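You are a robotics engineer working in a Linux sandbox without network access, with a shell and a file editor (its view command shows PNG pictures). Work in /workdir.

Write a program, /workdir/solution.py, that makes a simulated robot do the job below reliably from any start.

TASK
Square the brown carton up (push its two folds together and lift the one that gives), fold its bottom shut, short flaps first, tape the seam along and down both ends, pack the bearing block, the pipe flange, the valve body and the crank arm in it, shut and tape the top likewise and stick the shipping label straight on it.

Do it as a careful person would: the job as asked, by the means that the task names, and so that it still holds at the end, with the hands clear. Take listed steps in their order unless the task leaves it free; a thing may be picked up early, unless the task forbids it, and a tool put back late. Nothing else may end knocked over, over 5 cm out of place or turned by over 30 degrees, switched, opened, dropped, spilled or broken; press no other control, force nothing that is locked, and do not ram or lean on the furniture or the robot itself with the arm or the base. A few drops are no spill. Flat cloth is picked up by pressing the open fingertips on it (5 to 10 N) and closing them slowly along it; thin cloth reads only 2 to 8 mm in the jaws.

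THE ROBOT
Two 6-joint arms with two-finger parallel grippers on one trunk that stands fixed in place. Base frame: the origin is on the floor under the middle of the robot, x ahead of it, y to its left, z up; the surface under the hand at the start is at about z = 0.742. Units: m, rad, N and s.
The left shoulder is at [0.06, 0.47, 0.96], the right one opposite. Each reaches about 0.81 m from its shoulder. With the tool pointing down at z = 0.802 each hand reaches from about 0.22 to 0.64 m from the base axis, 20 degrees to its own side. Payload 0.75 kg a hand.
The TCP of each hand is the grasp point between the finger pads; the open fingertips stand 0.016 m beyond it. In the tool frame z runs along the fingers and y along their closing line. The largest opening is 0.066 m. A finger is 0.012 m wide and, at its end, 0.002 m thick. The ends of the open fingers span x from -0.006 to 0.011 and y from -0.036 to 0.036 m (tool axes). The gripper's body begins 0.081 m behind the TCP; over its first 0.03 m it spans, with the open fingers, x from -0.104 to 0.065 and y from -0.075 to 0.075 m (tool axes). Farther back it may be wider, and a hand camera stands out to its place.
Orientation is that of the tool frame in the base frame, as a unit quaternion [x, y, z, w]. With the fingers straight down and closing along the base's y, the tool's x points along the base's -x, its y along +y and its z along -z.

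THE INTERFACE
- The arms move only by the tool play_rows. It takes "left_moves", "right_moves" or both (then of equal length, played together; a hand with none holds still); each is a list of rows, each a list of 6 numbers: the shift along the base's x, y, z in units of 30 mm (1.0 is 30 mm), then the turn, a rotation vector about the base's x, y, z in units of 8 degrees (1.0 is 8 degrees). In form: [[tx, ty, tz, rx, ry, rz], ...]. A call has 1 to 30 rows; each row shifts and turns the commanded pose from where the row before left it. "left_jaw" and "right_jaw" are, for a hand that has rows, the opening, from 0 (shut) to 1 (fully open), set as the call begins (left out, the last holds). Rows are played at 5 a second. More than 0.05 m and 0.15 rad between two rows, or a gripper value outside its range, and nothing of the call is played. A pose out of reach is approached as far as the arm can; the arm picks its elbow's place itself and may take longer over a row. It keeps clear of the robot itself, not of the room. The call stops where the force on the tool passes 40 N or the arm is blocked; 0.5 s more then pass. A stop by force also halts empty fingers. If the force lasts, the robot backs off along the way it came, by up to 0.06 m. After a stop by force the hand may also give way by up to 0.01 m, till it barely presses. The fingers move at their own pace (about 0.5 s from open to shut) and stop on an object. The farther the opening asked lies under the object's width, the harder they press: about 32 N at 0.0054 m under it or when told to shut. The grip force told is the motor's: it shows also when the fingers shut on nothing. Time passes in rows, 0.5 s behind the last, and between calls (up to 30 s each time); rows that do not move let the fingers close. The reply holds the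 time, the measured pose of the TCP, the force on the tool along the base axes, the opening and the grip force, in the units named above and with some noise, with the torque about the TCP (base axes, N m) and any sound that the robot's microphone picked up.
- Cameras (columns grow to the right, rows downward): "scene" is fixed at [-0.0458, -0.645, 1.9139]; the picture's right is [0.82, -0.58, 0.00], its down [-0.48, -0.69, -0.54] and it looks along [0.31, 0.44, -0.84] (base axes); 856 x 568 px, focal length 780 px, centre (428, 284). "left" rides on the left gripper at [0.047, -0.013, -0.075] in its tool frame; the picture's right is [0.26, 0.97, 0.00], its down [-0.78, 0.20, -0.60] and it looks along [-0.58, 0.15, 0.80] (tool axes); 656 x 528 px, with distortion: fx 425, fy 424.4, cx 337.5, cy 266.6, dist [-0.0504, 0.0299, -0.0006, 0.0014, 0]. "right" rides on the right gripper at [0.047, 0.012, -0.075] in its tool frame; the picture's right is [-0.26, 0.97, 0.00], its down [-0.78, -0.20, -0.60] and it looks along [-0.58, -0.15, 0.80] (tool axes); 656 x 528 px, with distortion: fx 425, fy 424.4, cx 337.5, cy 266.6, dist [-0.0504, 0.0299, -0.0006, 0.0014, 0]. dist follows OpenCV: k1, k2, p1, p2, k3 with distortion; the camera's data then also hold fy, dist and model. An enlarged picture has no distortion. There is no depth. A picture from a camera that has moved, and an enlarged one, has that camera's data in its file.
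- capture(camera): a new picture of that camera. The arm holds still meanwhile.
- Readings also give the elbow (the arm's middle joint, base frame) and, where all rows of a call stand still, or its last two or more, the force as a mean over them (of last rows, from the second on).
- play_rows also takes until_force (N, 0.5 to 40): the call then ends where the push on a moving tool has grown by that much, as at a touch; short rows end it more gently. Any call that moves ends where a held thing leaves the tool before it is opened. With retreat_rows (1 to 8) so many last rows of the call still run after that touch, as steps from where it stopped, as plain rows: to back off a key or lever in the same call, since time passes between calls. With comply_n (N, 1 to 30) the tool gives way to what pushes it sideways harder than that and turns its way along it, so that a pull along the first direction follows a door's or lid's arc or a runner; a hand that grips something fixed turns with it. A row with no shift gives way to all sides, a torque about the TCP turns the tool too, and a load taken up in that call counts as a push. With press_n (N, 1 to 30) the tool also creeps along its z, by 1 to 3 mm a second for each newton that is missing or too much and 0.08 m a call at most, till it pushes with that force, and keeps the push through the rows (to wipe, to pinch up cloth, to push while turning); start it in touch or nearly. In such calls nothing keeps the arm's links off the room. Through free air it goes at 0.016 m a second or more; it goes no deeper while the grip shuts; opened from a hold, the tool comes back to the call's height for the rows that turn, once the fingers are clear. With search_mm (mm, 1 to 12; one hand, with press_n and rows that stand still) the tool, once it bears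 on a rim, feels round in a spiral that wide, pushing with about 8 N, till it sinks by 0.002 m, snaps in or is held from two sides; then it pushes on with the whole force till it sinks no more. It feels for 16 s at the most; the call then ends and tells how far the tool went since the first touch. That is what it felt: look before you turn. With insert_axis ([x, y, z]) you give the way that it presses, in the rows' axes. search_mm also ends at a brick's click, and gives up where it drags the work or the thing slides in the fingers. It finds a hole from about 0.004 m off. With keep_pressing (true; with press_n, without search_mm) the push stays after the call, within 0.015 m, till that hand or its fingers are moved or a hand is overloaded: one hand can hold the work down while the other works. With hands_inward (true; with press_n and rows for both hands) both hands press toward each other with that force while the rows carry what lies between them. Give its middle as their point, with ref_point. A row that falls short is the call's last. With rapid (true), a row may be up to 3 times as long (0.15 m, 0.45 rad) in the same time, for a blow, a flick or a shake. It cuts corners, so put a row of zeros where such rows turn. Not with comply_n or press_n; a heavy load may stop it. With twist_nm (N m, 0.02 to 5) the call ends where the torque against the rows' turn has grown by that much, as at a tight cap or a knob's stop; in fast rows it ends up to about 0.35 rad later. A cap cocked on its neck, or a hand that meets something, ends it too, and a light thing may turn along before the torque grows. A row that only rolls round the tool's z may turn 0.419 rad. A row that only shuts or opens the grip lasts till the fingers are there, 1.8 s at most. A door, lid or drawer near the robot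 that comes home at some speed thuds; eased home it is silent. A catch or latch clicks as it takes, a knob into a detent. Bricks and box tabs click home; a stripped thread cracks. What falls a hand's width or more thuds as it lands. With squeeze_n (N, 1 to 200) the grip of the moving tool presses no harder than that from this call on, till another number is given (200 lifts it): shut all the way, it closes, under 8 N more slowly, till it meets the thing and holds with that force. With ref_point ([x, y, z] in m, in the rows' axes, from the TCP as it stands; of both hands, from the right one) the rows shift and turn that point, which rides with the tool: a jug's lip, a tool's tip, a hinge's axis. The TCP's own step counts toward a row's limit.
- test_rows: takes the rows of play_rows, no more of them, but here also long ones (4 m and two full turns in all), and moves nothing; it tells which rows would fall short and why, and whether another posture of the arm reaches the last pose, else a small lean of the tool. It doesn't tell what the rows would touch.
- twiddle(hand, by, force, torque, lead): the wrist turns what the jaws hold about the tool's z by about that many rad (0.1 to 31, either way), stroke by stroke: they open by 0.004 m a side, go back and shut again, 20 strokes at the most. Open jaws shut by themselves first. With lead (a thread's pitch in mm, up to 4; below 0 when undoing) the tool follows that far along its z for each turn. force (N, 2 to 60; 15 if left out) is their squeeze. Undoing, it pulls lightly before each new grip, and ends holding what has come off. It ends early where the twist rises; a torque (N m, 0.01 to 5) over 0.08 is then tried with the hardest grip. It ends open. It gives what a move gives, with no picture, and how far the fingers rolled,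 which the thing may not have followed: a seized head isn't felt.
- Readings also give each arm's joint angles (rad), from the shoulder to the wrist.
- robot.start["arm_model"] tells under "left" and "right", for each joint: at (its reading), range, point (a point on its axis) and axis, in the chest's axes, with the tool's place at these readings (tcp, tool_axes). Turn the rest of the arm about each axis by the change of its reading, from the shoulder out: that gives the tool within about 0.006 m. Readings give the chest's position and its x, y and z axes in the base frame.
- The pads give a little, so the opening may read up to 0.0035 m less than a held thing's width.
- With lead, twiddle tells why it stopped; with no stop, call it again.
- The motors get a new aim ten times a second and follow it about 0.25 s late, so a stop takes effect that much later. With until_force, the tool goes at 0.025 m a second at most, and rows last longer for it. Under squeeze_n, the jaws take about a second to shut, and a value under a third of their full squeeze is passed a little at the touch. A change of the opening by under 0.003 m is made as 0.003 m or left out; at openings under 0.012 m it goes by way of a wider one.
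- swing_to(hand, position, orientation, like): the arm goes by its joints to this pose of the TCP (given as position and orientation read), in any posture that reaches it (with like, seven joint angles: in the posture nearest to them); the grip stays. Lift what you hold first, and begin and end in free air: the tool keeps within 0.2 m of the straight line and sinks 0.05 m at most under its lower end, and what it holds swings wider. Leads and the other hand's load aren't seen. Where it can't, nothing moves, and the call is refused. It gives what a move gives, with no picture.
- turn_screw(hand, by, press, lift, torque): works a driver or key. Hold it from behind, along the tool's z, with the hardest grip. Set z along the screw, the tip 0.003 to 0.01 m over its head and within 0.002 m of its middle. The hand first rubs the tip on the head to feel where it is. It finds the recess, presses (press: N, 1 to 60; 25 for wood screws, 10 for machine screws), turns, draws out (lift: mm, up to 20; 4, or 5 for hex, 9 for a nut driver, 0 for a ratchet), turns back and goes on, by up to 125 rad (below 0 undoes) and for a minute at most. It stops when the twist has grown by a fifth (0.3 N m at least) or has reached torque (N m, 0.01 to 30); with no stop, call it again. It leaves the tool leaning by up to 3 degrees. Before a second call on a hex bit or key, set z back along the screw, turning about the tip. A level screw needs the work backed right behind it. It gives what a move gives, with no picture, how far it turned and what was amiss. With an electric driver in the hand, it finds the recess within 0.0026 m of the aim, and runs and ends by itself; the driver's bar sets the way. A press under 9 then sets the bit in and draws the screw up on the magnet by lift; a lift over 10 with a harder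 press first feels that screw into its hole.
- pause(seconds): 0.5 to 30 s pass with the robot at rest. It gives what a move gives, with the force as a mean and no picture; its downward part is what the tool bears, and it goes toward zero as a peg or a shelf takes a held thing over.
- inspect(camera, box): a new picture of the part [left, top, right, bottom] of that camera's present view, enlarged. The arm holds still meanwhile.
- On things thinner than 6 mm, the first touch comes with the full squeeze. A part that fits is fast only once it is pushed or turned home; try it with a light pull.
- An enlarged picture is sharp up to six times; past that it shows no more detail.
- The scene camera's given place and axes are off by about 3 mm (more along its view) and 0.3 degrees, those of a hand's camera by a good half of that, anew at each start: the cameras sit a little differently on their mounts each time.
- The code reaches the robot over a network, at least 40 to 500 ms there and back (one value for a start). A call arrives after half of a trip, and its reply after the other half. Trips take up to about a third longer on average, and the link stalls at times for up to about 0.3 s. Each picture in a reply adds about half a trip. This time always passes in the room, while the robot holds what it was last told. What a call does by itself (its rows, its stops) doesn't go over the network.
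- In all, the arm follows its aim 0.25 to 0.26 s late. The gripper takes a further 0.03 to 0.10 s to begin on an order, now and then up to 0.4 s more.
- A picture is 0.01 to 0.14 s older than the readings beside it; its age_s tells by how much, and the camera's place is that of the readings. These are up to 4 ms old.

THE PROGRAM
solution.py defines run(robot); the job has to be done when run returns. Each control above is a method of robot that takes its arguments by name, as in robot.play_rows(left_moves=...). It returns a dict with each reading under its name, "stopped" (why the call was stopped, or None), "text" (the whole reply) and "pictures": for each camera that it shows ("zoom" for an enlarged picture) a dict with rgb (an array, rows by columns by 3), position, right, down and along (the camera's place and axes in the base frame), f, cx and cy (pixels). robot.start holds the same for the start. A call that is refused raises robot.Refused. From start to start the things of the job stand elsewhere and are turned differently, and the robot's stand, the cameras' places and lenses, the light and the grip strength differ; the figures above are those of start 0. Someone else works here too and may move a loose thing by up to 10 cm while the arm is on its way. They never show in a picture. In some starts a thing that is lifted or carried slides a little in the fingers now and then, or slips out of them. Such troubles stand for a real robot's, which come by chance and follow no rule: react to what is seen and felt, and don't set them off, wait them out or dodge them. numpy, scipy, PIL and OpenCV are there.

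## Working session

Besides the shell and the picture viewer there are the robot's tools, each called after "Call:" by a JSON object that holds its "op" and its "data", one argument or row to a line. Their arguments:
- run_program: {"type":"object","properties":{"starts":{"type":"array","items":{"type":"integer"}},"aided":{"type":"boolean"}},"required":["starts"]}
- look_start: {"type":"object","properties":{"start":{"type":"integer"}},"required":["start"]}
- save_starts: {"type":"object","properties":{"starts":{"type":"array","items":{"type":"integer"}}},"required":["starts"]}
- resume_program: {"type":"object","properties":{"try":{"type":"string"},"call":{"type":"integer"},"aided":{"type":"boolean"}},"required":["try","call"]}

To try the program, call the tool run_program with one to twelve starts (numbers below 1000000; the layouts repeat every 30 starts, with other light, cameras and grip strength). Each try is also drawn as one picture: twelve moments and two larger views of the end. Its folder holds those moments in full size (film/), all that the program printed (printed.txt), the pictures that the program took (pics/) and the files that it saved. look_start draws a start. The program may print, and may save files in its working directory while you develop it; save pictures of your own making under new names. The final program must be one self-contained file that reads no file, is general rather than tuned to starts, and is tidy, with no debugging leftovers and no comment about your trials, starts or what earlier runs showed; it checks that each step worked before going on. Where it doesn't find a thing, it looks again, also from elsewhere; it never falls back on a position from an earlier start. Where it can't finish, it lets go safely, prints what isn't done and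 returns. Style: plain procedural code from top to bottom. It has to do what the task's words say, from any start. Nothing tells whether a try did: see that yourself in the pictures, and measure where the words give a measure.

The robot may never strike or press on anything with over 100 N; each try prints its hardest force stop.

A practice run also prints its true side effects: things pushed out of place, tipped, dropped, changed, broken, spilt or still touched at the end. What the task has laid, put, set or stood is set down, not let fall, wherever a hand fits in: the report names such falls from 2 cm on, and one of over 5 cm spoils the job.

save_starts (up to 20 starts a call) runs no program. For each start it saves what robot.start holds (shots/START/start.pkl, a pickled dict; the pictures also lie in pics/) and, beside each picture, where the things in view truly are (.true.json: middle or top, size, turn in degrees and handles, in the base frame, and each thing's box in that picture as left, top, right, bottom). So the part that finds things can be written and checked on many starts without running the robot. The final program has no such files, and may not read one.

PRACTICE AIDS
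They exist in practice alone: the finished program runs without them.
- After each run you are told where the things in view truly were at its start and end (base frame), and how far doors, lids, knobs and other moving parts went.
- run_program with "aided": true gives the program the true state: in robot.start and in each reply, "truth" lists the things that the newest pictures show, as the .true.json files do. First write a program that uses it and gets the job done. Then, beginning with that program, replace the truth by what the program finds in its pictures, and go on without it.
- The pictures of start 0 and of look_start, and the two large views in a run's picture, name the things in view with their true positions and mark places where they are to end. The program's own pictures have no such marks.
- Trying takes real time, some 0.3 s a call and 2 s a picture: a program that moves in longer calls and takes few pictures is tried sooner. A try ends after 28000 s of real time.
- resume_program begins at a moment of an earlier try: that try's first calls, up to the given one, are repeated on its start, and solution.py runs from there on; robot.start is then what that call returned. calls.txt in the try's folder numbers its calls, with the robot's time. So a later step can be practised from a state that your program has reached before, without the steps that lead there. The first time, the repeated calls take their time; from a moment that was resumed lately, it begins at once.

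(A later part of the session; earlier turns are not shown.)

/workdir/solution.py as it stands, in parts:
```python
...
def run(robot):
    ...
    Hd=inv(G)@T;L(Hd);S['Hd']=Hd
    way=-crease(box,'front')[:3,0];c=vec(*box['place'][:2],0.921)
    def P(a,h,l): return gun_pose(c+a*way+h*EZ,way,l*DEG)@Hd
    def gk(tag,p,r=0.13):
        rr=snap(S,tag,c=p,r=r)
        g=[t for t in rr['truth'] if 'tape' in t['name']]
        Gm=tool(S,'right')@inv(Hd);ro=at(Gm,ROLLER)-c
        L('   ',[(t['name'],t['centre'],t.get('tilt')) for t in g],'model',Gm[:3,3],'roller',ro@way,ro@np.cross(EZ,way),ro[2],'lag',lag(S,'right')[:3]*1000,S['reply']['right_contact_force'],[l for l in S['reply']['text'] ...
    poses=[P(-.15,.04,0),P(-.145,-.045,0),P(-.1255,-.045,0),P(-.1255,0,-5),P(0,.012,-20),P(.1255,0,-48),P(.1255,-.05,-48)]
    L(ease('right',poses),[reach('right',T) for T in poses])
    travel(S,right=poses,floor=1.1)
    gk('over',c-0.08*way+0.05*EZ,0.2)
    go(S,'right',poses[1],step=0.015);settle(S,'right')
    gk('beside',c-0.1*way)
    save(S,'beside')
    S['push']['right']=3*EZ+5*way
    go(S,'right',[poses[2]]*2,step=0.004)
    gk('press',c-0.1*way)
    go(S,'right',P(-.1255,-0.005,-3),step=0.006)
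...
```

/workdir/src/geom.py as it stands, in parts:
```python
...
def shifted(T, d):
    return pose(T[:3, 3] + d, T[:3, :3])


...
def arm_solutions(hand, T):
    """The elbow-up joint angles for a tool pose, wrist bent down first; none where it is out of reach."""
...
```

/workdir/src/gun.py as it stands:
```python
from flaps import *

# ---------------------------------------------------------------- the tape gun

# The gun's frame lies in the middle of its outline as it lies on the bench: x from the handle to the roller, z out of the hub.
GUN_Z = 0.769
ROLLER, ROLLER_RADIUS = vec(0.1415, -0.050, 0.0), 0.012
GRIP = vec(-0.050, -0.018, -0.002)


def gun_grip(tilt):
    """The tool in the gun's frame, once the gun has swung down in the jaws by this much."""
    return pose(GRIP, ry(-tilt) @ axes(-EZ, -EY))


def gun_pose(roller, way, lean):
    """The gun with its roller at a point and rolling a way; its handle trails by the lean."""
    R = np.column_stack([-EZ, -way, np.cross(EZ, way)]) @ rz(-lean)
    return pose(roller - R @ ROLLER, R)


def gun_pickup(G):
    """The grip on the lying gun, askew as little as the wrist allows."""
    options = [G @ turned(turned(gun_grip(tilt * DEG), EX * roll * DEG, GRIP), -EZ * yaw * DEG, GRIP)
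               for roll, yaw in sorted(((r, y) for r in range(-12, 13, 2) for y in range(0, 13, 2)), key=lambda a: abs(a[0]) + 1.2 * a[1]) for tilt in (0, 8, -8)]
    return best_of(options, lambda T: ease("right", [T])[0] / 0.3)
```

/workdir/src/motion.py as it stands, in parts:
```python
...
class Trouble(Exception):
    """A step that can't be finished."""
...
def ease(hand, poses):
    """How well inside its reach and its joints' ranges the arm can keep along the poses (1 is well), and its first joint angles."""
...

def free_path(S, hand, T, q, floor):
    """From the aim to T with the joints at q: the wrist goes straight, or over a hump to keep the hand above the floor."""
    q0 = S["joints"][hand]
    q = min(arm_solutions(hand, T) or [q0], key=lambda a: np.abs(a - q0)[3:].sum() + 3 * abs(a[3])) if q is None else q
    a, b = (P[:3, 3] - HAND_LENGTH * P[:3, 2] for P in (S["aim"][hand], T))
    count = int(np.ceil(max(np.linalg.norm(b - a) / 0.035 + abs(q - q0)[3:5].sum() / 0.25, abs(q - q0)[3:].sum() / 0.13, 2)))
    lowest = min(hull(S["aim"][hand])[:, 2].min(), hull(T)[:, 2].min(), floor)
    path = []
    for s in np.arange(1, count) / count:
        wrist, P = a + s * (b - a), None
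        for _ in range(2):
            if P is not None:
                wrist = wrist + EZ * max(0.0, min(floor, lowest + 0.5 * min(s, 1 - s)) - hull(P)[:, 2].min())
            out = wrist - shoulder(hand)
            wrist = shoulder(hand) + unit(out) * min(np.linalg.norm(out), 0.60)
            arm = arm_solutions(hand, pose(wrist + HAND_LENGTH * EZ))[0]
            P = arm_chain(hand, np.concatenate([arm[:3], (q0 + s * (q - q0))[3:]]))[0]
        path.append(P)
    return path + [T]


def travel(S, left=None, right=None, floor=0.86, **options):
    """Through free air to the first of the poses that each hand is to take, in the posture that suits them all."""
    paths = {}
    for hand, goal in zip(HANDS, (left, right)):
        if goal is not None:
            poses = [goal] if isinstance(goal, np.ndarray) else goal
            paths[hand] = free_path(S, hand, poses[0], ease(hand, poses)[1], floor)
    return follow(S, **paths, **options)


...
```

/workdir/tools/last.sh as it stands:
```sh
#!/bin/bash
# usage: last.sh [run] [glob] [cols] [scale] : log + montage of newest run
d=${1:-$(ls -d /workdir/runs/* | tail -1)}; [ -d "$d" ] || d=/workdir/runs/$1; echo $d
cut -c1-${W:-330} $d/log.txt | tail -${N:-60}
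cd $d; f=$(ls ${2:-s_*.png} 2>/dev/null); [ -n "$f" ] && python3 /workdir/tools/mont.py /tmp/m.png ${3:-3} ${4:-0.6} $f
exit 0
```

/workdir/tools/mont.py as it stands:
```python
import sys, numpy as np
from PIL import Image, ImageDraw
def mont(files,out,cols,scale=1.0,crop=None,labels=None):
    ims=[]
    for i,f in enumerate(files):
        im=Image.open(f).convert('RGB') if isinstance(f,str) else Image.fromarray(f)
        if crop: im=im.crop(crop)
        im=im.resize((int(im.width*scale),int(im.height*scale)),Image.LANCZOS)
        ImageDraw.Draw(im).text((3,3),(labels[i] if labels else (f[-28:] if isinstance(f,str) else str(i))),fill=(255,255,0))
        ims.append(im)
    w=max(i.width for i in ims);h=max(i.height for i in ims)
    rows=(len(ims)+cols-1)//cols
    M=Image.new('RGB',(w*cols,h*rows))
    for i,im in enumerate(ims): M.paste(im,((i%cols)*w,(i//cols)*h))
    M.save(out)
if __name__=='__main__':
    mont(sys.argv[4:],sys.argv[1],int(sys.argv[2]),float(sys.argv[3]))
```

```bash
cd /workdir; W=300 N=80 tools/last.sh "" "s_*.png" 3 0.62
```

```text
/workdir/runs/043_start8
[0.5344, -0.3954, 0.9668] [0.4704, -0.393, 1.0369]
[[0.6691, -0.0, 0.7431, -0.0585], [-0.0, -1.0, 0.0, -0.0196], [0.7431, 0.0, -0.6691, -0.0044], [0.0, 0.0, 0.0, 1.0]]
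[-9.5807, None] [0.631, 0.5856, 0.5756, 0.5843, 0.5266, 0.5295, 0.5111]
over carton [0.435, 0.051, 0.868] 156.0 90 fbf=90.3 ftf=4.3 kbf=90.3 kw=87.6 lbf=90 rbf=90.1 rw=92.4
    [['red tape gun', [0.659, -0.164, 1.094], 28]] model [0.6592, -0.1655, 1.0962] roller -0.4194 -0.0031 0.1125 lag [-28.6156, 97.0344, 52.7194] [2.5, 1.8, -0.4] []
posture differs right [27.0752, 31.5838, 56.7751, 0.504, 62.964, -153.1796] [29.3937, 37.24, 40.8966, 25.0728, 67.8118, -38.3006]
posture differs right [28.4503, 35.5372, 40.9615, 4.9158, 78.9495, -144.4707] [29.3937, 37.24, 40.8966, 25.0728, 67.8118, -38.3006]
posture differs right [28.4503, 35.7664, 41.8782, 4.9158, 78.8922, -144.3561] [29.3937, 37.24, 40.8966, 25.0728, 67.8118, -38.3006]
posture differs right [28.4503, 35.881, 40.9042, 4.9158, 79.5798, -144.2988] [29.3937, 37.24, 40.8966, 25.0728, 67.8118, -38.3006]
beside carton [0.435, 0.051, 0.868] 156.0 90 fbf=90.3 ftf=4.4 kbf=90.3 kw=87.6 lbf=90 rbf=90.1 rw=92.4
    [['red tape gun', [0.629, -0.147, 1.033], 37]] model [0.6303, -0.1482, 1.0362] roller -0.3752 0.0036 0.0306 lag [-4.8332, 78.6766, 20.6258] [-16.8, -9.3, -12.1] []
== saved beside call 225 t 349.9
posture differs right [33.8934, 30.1514, 50.5872, 4.4001, 76.0847, -142.6945] [31.1639, 33.4522, 47.5352, 24.5825, 64.4935, -37.8816]
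press carton [0.435, 0.051, 0.868] 156.0 90 fbf=90.3 ftf=4.4 kbf=90.3 kw=87.6 lbf=90 rbf=90.1 rw=92.4
    [['red tape gun', [0.582, -0.108, 1.032], 38]] model [0.5827, -0.1098, 1.0352] roller -0.3137 -0.0183 0.0281 lag [23.2171, 51.7212, 20.9698] [9.7, 7.0, -2.4] []
posture differs right [35.7842, 29.6357, 43.769, 1.6499, 81.2414, -140.9756] [32.8935, 33.2633, 39.7993, 20.2996, 69.8685, -34.1581]
corner carton [0.435, 0.051, 0.868] 156.0 90 fbf=90.3 ftf=4.4 kbf=90.3 kw=87.6 lbf=90 rbf=90.1 rw=92.4
    [['red tape gun', [0.574, -0.103, 1.075], 35]] model [0.5754, -0.1048, 1.0784] roller -0.309 -0.0206 0.0776 lag [22.016, 50.7502, 21.4141] [-4.9, -5.1, -11.1] []
posture differs right [36.1853, 29.4639, 42.8523, -0.9857, 82.7883, -140.1735] [34.4846, 31.6665, 39.9283, 17.7981, 69.9388, -33.0071]
posture differs right [42.6024, 21.4424, 56.6605, -7.5747, 77.5744, -133.4126] [41.9579, 22.223, 54.8483, 11.1407, 61.6999, -28.0108]
top carton [0.435, 0.051, 0.868] 156.0 90 fbf=90.3 ftf=4.4 kbf=90.3 kw=87.6 lbf=90 rbf=90.1 rw=92.4
    [['red tape gun', [0.529, -0.1, 1.08], 30]] model [0.5305, -0.101, 1.0824] roller -0.2738 0.0038 0.0913 lag [2.3258, 74.0061, 36.3153] [15.9, 13.5, 2.7] []
posture differs right [48.7903, 17.5463, 62.5047, -10.5541, 76.4858, -127.11] [47.8993, 17.8505, 61.5828, 6.8315, 58.4569, -21.8067]
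mid carton [0.435, 0.051, 0.868] 156.0 90 fbf=90.3 ftf=4.4 kbf=90.3 kw=87.6 lbf=90 rbf=90.1 rw=92.4
    [['red tape gun', [0.485, -0.078, 1.081], 30]] model [0.4864, -0.0792, 1.0833] roller -0.2253 0.0022 0.0935 lag [1.0082, 73.1463, 35.7298] [12.1, 12.6, 1.9] []
== saved mid call 234 t 361.9
```

View /tmp/m.png

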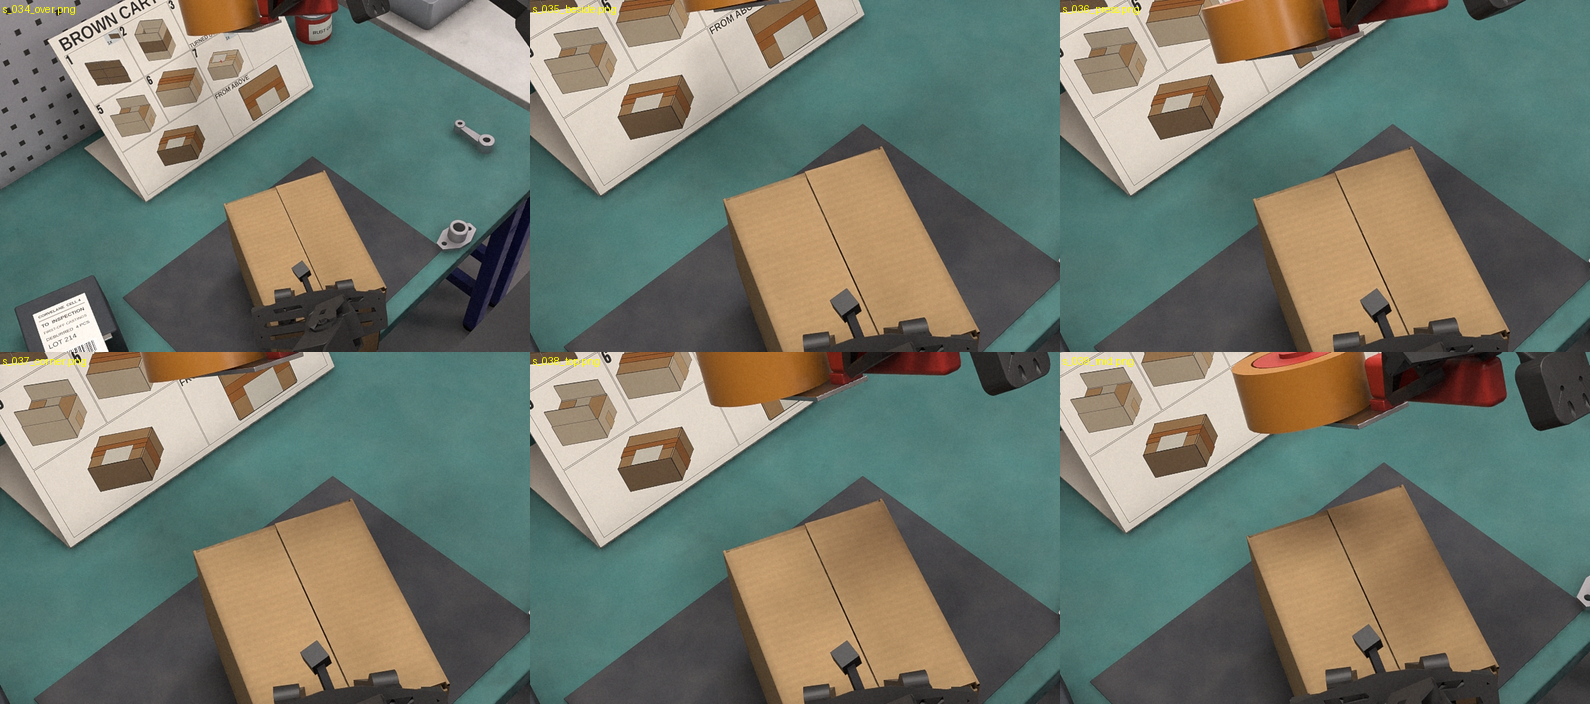

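```bash
cd /workdir; python3 - <<'E'
s=open('src/motion.py').read()
s=s.replace('''            paths[hand] = free_path(S, hand, poses[0], ease(hand, poses)[1], floor)''','''            if not arm_solutions(hand, poses[0]):
                raise Trouble("the %s hand can't reach its work" % hand)
            paths[hand] = free_path(S, hand, poses[0], floor)''')
s=s.replace('''def free_path(S, hand, T, q, floor):
    """From the aim to T with the joints at q: the wrist goes straight, or over a hump to keep the hand above the floor."""
    q0 = S["joints"][hand]
    q = min(arm_solutions(hand, T) or [q0], key=lambda a: np.abs(a - q0)[3:].sum() + 3 * abs(a[3])) if q is None else q
''','''def free_path(S, hand, T, floor):
    """From the aim to T: the wrist goes straight, or over a hump to keep the hand above the floor, and its joints turn evenly."""
    q0, q = S["joints"][hand], arm_solutions(hand, T)[0]
''')
open('src/motion.py','w').write(s)
s=open('solution.py').read()
s=s.replace("poses=[P(-.15,.04,0),P(-.145,-.045,0),","poses=[shifted(P(-.145,0.0,0),0.13*np.cross(EZ,way)),P(-.145,-.045,0),")
s=s.replace("floor=1.1)","floor=1.06)")
open('solution.py','w').write(s)
E
```

```text
(no output)
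```

Call:
{"op": "resume_program", "data": {
  "try": "042_start8",
  "call": 218,
  "aided": true
}}

```text
start 8: the program ran to its end; ended at 364 s after 15 calls; force stops 0; side effects: ct box back bottom is still touched; ct box front bottom is still touched; ct gun is still touched; picture: runs/044_start8/film.png
truly, at the start (base frame, m): brown carton middle [0.447, 0.015, 0.744], turned -75.0 degrees; bearing block middle [0.4, 0.297, 0.754], turned 110.0 degrees; brown carton inside top [0.404, 0.003, 0.82], turned -75.0 degrees; pipe flange middle [0.323, -0.298, 0.757], turned 79.0 degrees; valve body middle [0.474, 0.313, 0.757], turned -98.0 degrees; crank arm middle [0.445, -0.506, 0.752], turned -4.0 degrees; shipping label middle [0.586, 0.265, 0.815], turned -107.0 degrees; brown carton back bottom flap middle [0.4, -0.153, 0.753], turned to 0.0 degrees (shut 90.0, open 0.0); brown carton front bottom flap middle [0.361, -0.008, 0.744], turned to 0.0 degrees (shut 90.0, open 0.0); brown carton left wall middle [0.438, 0.049, 0.75], turned to 2.0 degrees (shut 90.0, open 0.0); brown carton left bottom flap middle [0.356, 0.027, 0.75], turned to 0.0 degrees (shut 90.0, open 0.0); brown carton back wall middle [0.485, -0.13, 0.753], turned to 178.0 degrees (shut 90.0, open 0.0); brown carton left top flap middle [0.52, 0.07, 0.75], turned to 0.0 degrees (shut 90.0, open 0.0); label feeder middle [0.611, 0.258, 0.777], turned -107.0 degrees; brown carton front top flap middle [0.533, 0.037, 0.744], turned to 0.0 degrees (shut 90.0, open 0.0); brown carton back top flap middle [0.571, -0.107, 0.753], turned to 0.0 degrees (shut 90.0, open 0.0)
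truly, at the end (base frame, m): brown carton middle [0.426, 0.043, 0.872], turned 153.0 degrees; bearing block middle [0.4, 0.297, 0.754], turned 110.0 degrees; brown carton inside top [0.389, -0.026, 0.915], turned 153.0 degrees; pipe flange middle [0.323, -0.298, 0.757], turned 79.0 degrees; valve body middle [0.474, 0.313, 0.757], turned -98.0 degrees; crank arm middle [0.445, -0.506, 0.752], turned -4.0 degrees; shipping label middle [0.586, 0.265, 0.815], turned -107.0 degrees; brown carton right bottom flap middle [0.327, 0.008, 0.915], turned to 90.0 degrees (shut 90.0, open 0.0); brown carton right wall middle [0.294, 0.023, 0.867], turned to 92.4 degrees (shut 90.0, open 0.0); brown carton front bottom flap middle [0.407, 0.009, 0.922], turned to 90.3 degrees (shut 90.0, open 0.0); red tape gun middle [0.496, -0.079, 1.07], turned -38.0 degrees; brown carton back bottom flap middle [0.378, -0.063, 0.921], turned to 90.3 degrees (shut 90.0, open 0.0); brown carton back wall middle [0.362, -0.097, 0.87], turned to 87.6 degrees (shut 90.0, open 0.0); brown carton right top flap middle [0.298, 0.023, 0.782], turned to 0.2 degrees (shut 90.0, open 0.0); brown carton left bottom flap middle [0.457, -0.062, 0.92], turned to 90.0 degrees (shut 90.0, open 0.0); brown carton front top flap middle [0.429, 0.042, 0.783], turned to 0.8 degrees (shut 90.0, open 0.0)
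truly, parts that move: brown carton back bottom flap turns from 90 (shut) to 0 (open) degrees: 0 at the start, 0 to 90.3 on the way, 90.3 at the end; brown carton front bottom flap turns from 90 (shut) to 0 (open) degrees: 0 at the start, 0 to 90.3 on the way, 90.3 at the end; brown carton left wall turns from 90 (shut) to 0 (open) degrees: 2 at the start, 2 to 2 on the way, 2 at the end; brown carton left bottom flap turns from 90 (shut) to 0 (open) degrees: 0 at the start, 0 to 90 on the way, 90 at the end; brown carton back wall turns from 90 (shut) to 0 (open) degrees: 178 at the start, 87.6 to 178 on the way, 87.6 at the end; brown carton left top flap turns from 90 (shut) to 0 (open) degrees: 0 at the start, 0 to 0 on the way, 0 at the end; brown carton front top flap turns from 90 (shut) to 0 (open) degrees: 0 at the start, 0 to 4.5 on the way, 0.8 at the end; brown carton back top flap turns from 90 (shut) to 0 (open) degrees: 0 at the start, 0 to 0 on the way, 0 at the end
```

```bash
cd /workdir; W=300 N=80 tools/last.sh "" "s_*.png" 3 0.62
```

```text
/workdir/runs/044_start8
[0.5344, -0.3954, 0.9668] [0.4704, -0.393, 1.0369]
[[0.6691, -0.0, 0.7431, -0.0585], [-0.0, -1.0, 0.0, -0.0196], [0.7431, 0.0, -0.6691, -0.0044], [0.0, 0.0, 0.0, 1.0]]
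[0.3221, [0.3323, 0.2276, 1.2408, 0.5511, 1.1764, -0.8922]] [0.525, 0.5856, 0.5756, 0.5843, 0.5266, 0.5295, 0.5111]
over carton [0.435, 0.051, 0.868] 156.0 90 fbf=90.3 ftf=4.4 kbf=90.3 kw=87.6 lbf=90 rbf=90.1 rw=92.4
    [['red tape gun', [0.538, -0.215, 1.052], 94]] model [0.5443, -0.2181, 1.055] roller -0.1623 0.1137 -0.0101 lag [-7.0177, -2.8658, 8.6336] [-0.3, -0.5, -9.3] []
beside carton [0.435, 0.051, 0.868] 156.0 90 fbf=90.3 ftf=4.4 kbf=90.3 kw=87.6 lbf=90 rbf=90.1 rw=92.4
    [['red tape gun', [0.582, -0.104, 1.014], 90]] model [0.5884, -0.1051, 1.0182] roller -0.1471 0.0003 -0.0445 lag [-1.1083, 0.4854, -0.5931] [-20.2, -10.9, -12.8] []
== saved beside call 224 t 351.5
press carton [0.434, 0.052, 0.869] 156.0 90 fbf=90.3 ftf=4.5 kbf=90.3 kw=87.6 lbf=90 rbf=90.1 rw=92.4
    [['red tape gun', [0.558, -0.085, 1.013], 90]] model [0.5622, -0.0859, 1.0164] roller -0.1168 -0.0027 -0.0468 lag [7.8671, -11.1101, 1.4576] [22.9, 8.8, 1.1] []
corner carton [0.434, 0.052, 0.869] 156.0 90 fbf=90.3 ftf=4.5 kbf=90.3 kw=87.6 lbf=90 rbf=90.1 rw=92.4
    [['red tape gun', [0.55, -0.078, 1.062], 91]] model [0.5533, -0.0797, 1.0647] roller -0.1142 -0.0057 -0.0009 lag [10.5727, -13.4743, -4.3642] [-10.7, -11.8, -12.7] ['heard: rip']
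top carton [0.431, 0.05, 0.87] 155.0 90 fbf=90.3 ftf=3.4 kbf=90.3 kw=87.6 lbf=90 rbf=90.1 rw=92.4
    [['red tape gun', [0.521, -0.084, 1.064], 89]] model [0.5215, -0.0856, 1.0669] roller -0.1036 0.0182 -0.002 lag [-20.3541, 17.1085, 14.647] [22.6, 8.9, 3.5] ['heard: rip']
mid carton [0.426, 0.043, 0.872] 153.0 91 fbf=90.3 kbf=90.3 kw=87.6 lbf=90 rbf=90 rw=92.4
    [['red tape gun', [0.496, -0.079, 1.07], 80]] model [0.4914, -0.0757, 1.068] roller -0.0767 0.0217 -0.0016 lag [-34.514, 26.797, 14.5618] [24.7, 8.0, 2.3] []
== saved mid call 233 t 363.5
```

View /tmp/m.png

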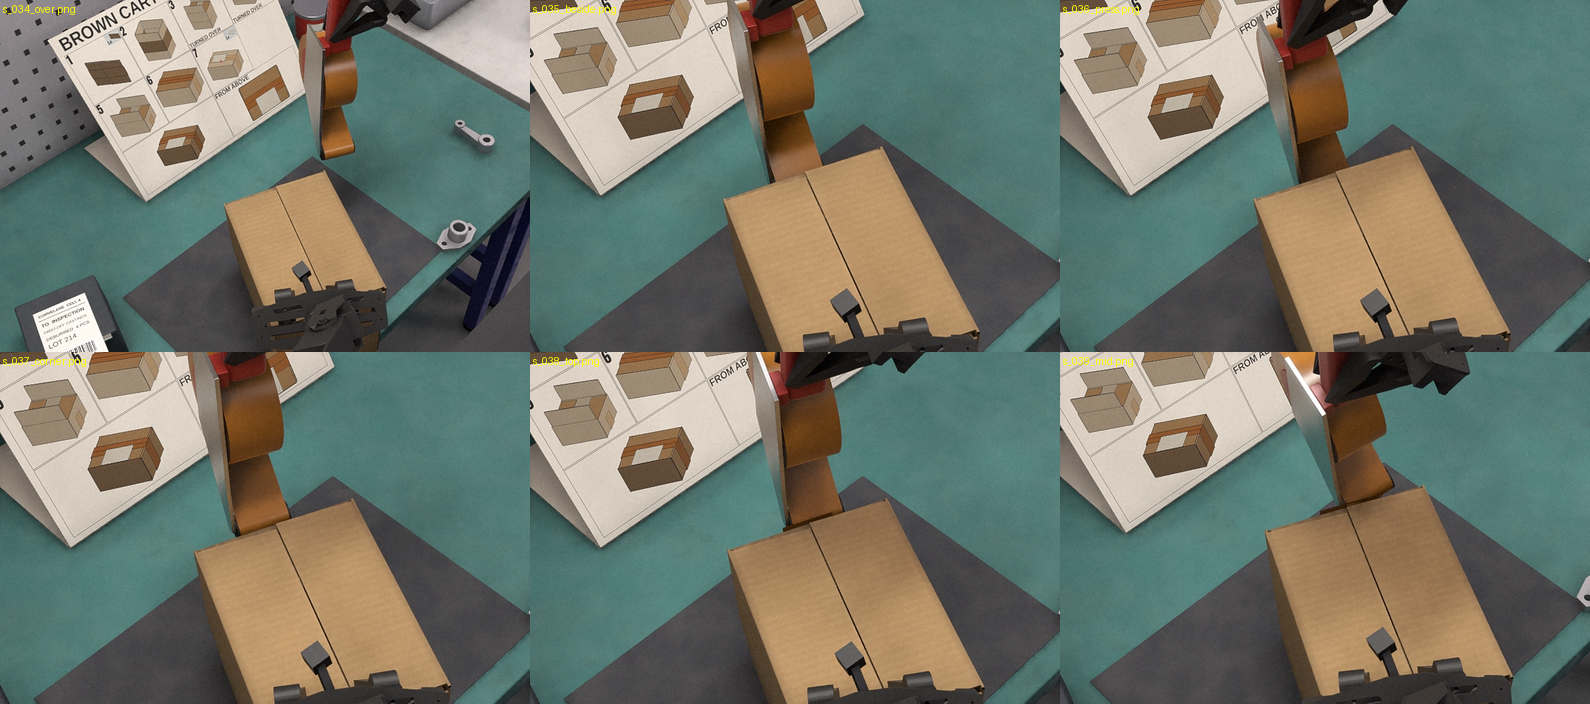

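```bash
cd /workdir; wc -l src/*.py; cat solution.py
```

```text
  232 src/carton.py
   64 src/dev.py
   44 src/dev0.py
  129 src/flaps.py
  126 src/geom.py
   26 src/gun.py
  332 src/motion.py
  178 src/square.py
   93 src/survey.py
  295 src/vision.py
 1519 total
import sys; sys.path[:0]=['/workdir/src','/workdir/tools']
from gun import *
from dev import *
import time
hook()
def run(robot):
    S=load(robot,'042_start8','gun')
    box=S['box']
    T=tool(S,'right')
    G=T@inv(gun_grip(48*DEG));L(G[:3,3],at(G,(-.0936,-.0157,0)))
    G[:3,3]=(0.542,-0.396,0.962)
    Hd=inv(G)@T;L(Hd);S['Hd']=Hd
    way=-crease(box,'front')[:3,0];c=vec(*box['place'][:2],0.921)
    def P(a,h,l): return gun_pose(c+a*way+h*EZ,way,l*DEG)@Hd
    def gk(tag,p,r=0.13):
        rr=snap(S,tag,c=p,r=r)
        g=[t for t in rr['truth'] if 'tape' in t['name']]
        Gm=tool(S,'right')@inv(Hd);ro=at(Gm,ROLLER)-c
        L('   ',[(t['name'],t['centre'],t.get('tilt')) for t in g],'model',Gm[:3,3],'roller',ro@way,ro@np.cross(EZ,way),ro[2],'lag',lag(S,'right')[:3]*1000,S['reply']['right_contact_force'],[l for l in S['reply']['text'].split('\n') if 'sound' in l or 'hear' in l])
    poses=[shifted(P(-.145,0.0,0),0.13*np.cross(EZ,way)),P(-.145,-.045,0),P(-.1255,-.045,0),P(-.1255,0,-5),P(0,.012,-20),P(.1255,0,-48),P(.1255,-.05,-48)]
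    L(ease('right',poses),[reach('right',T) for T in poses])
    travel(S,right=poses,floor=1.06)
    gk('over',c-0.08*way+0.05*EZ,0.2)
    go(S,'right',poses[1],step=0.015);settle(S,'right')
    gk('beside',c-0.1*way)
    save(S,'beside')
    S['push']['right']=3*EZ+5*way
    go(S,'right',[poses[2]]*2,step=0.004)
    gk('press',c-0.1*way)
    go(S,'right',P(-.1255,-0.005,-3),step=0.006)
    gk('corner',c-0.1*way)
    S['push']['right']=1*EZ+3*way
    go(S,'right',P(-.1135-.008,0.008,-5),step=0.004)
    S['push']['right']=-3*EZ+1*way
    go(S,'right',[P(-.11,0.012,-5),P(-.07,0.012,-8)],step=0.006)
    gk('top',c-0.1*way)
    go(S,'right',P(-.02,0.012,-8),step=0.006)
    gk('mid',c-0.08*way)
    save(S,'mid')
```

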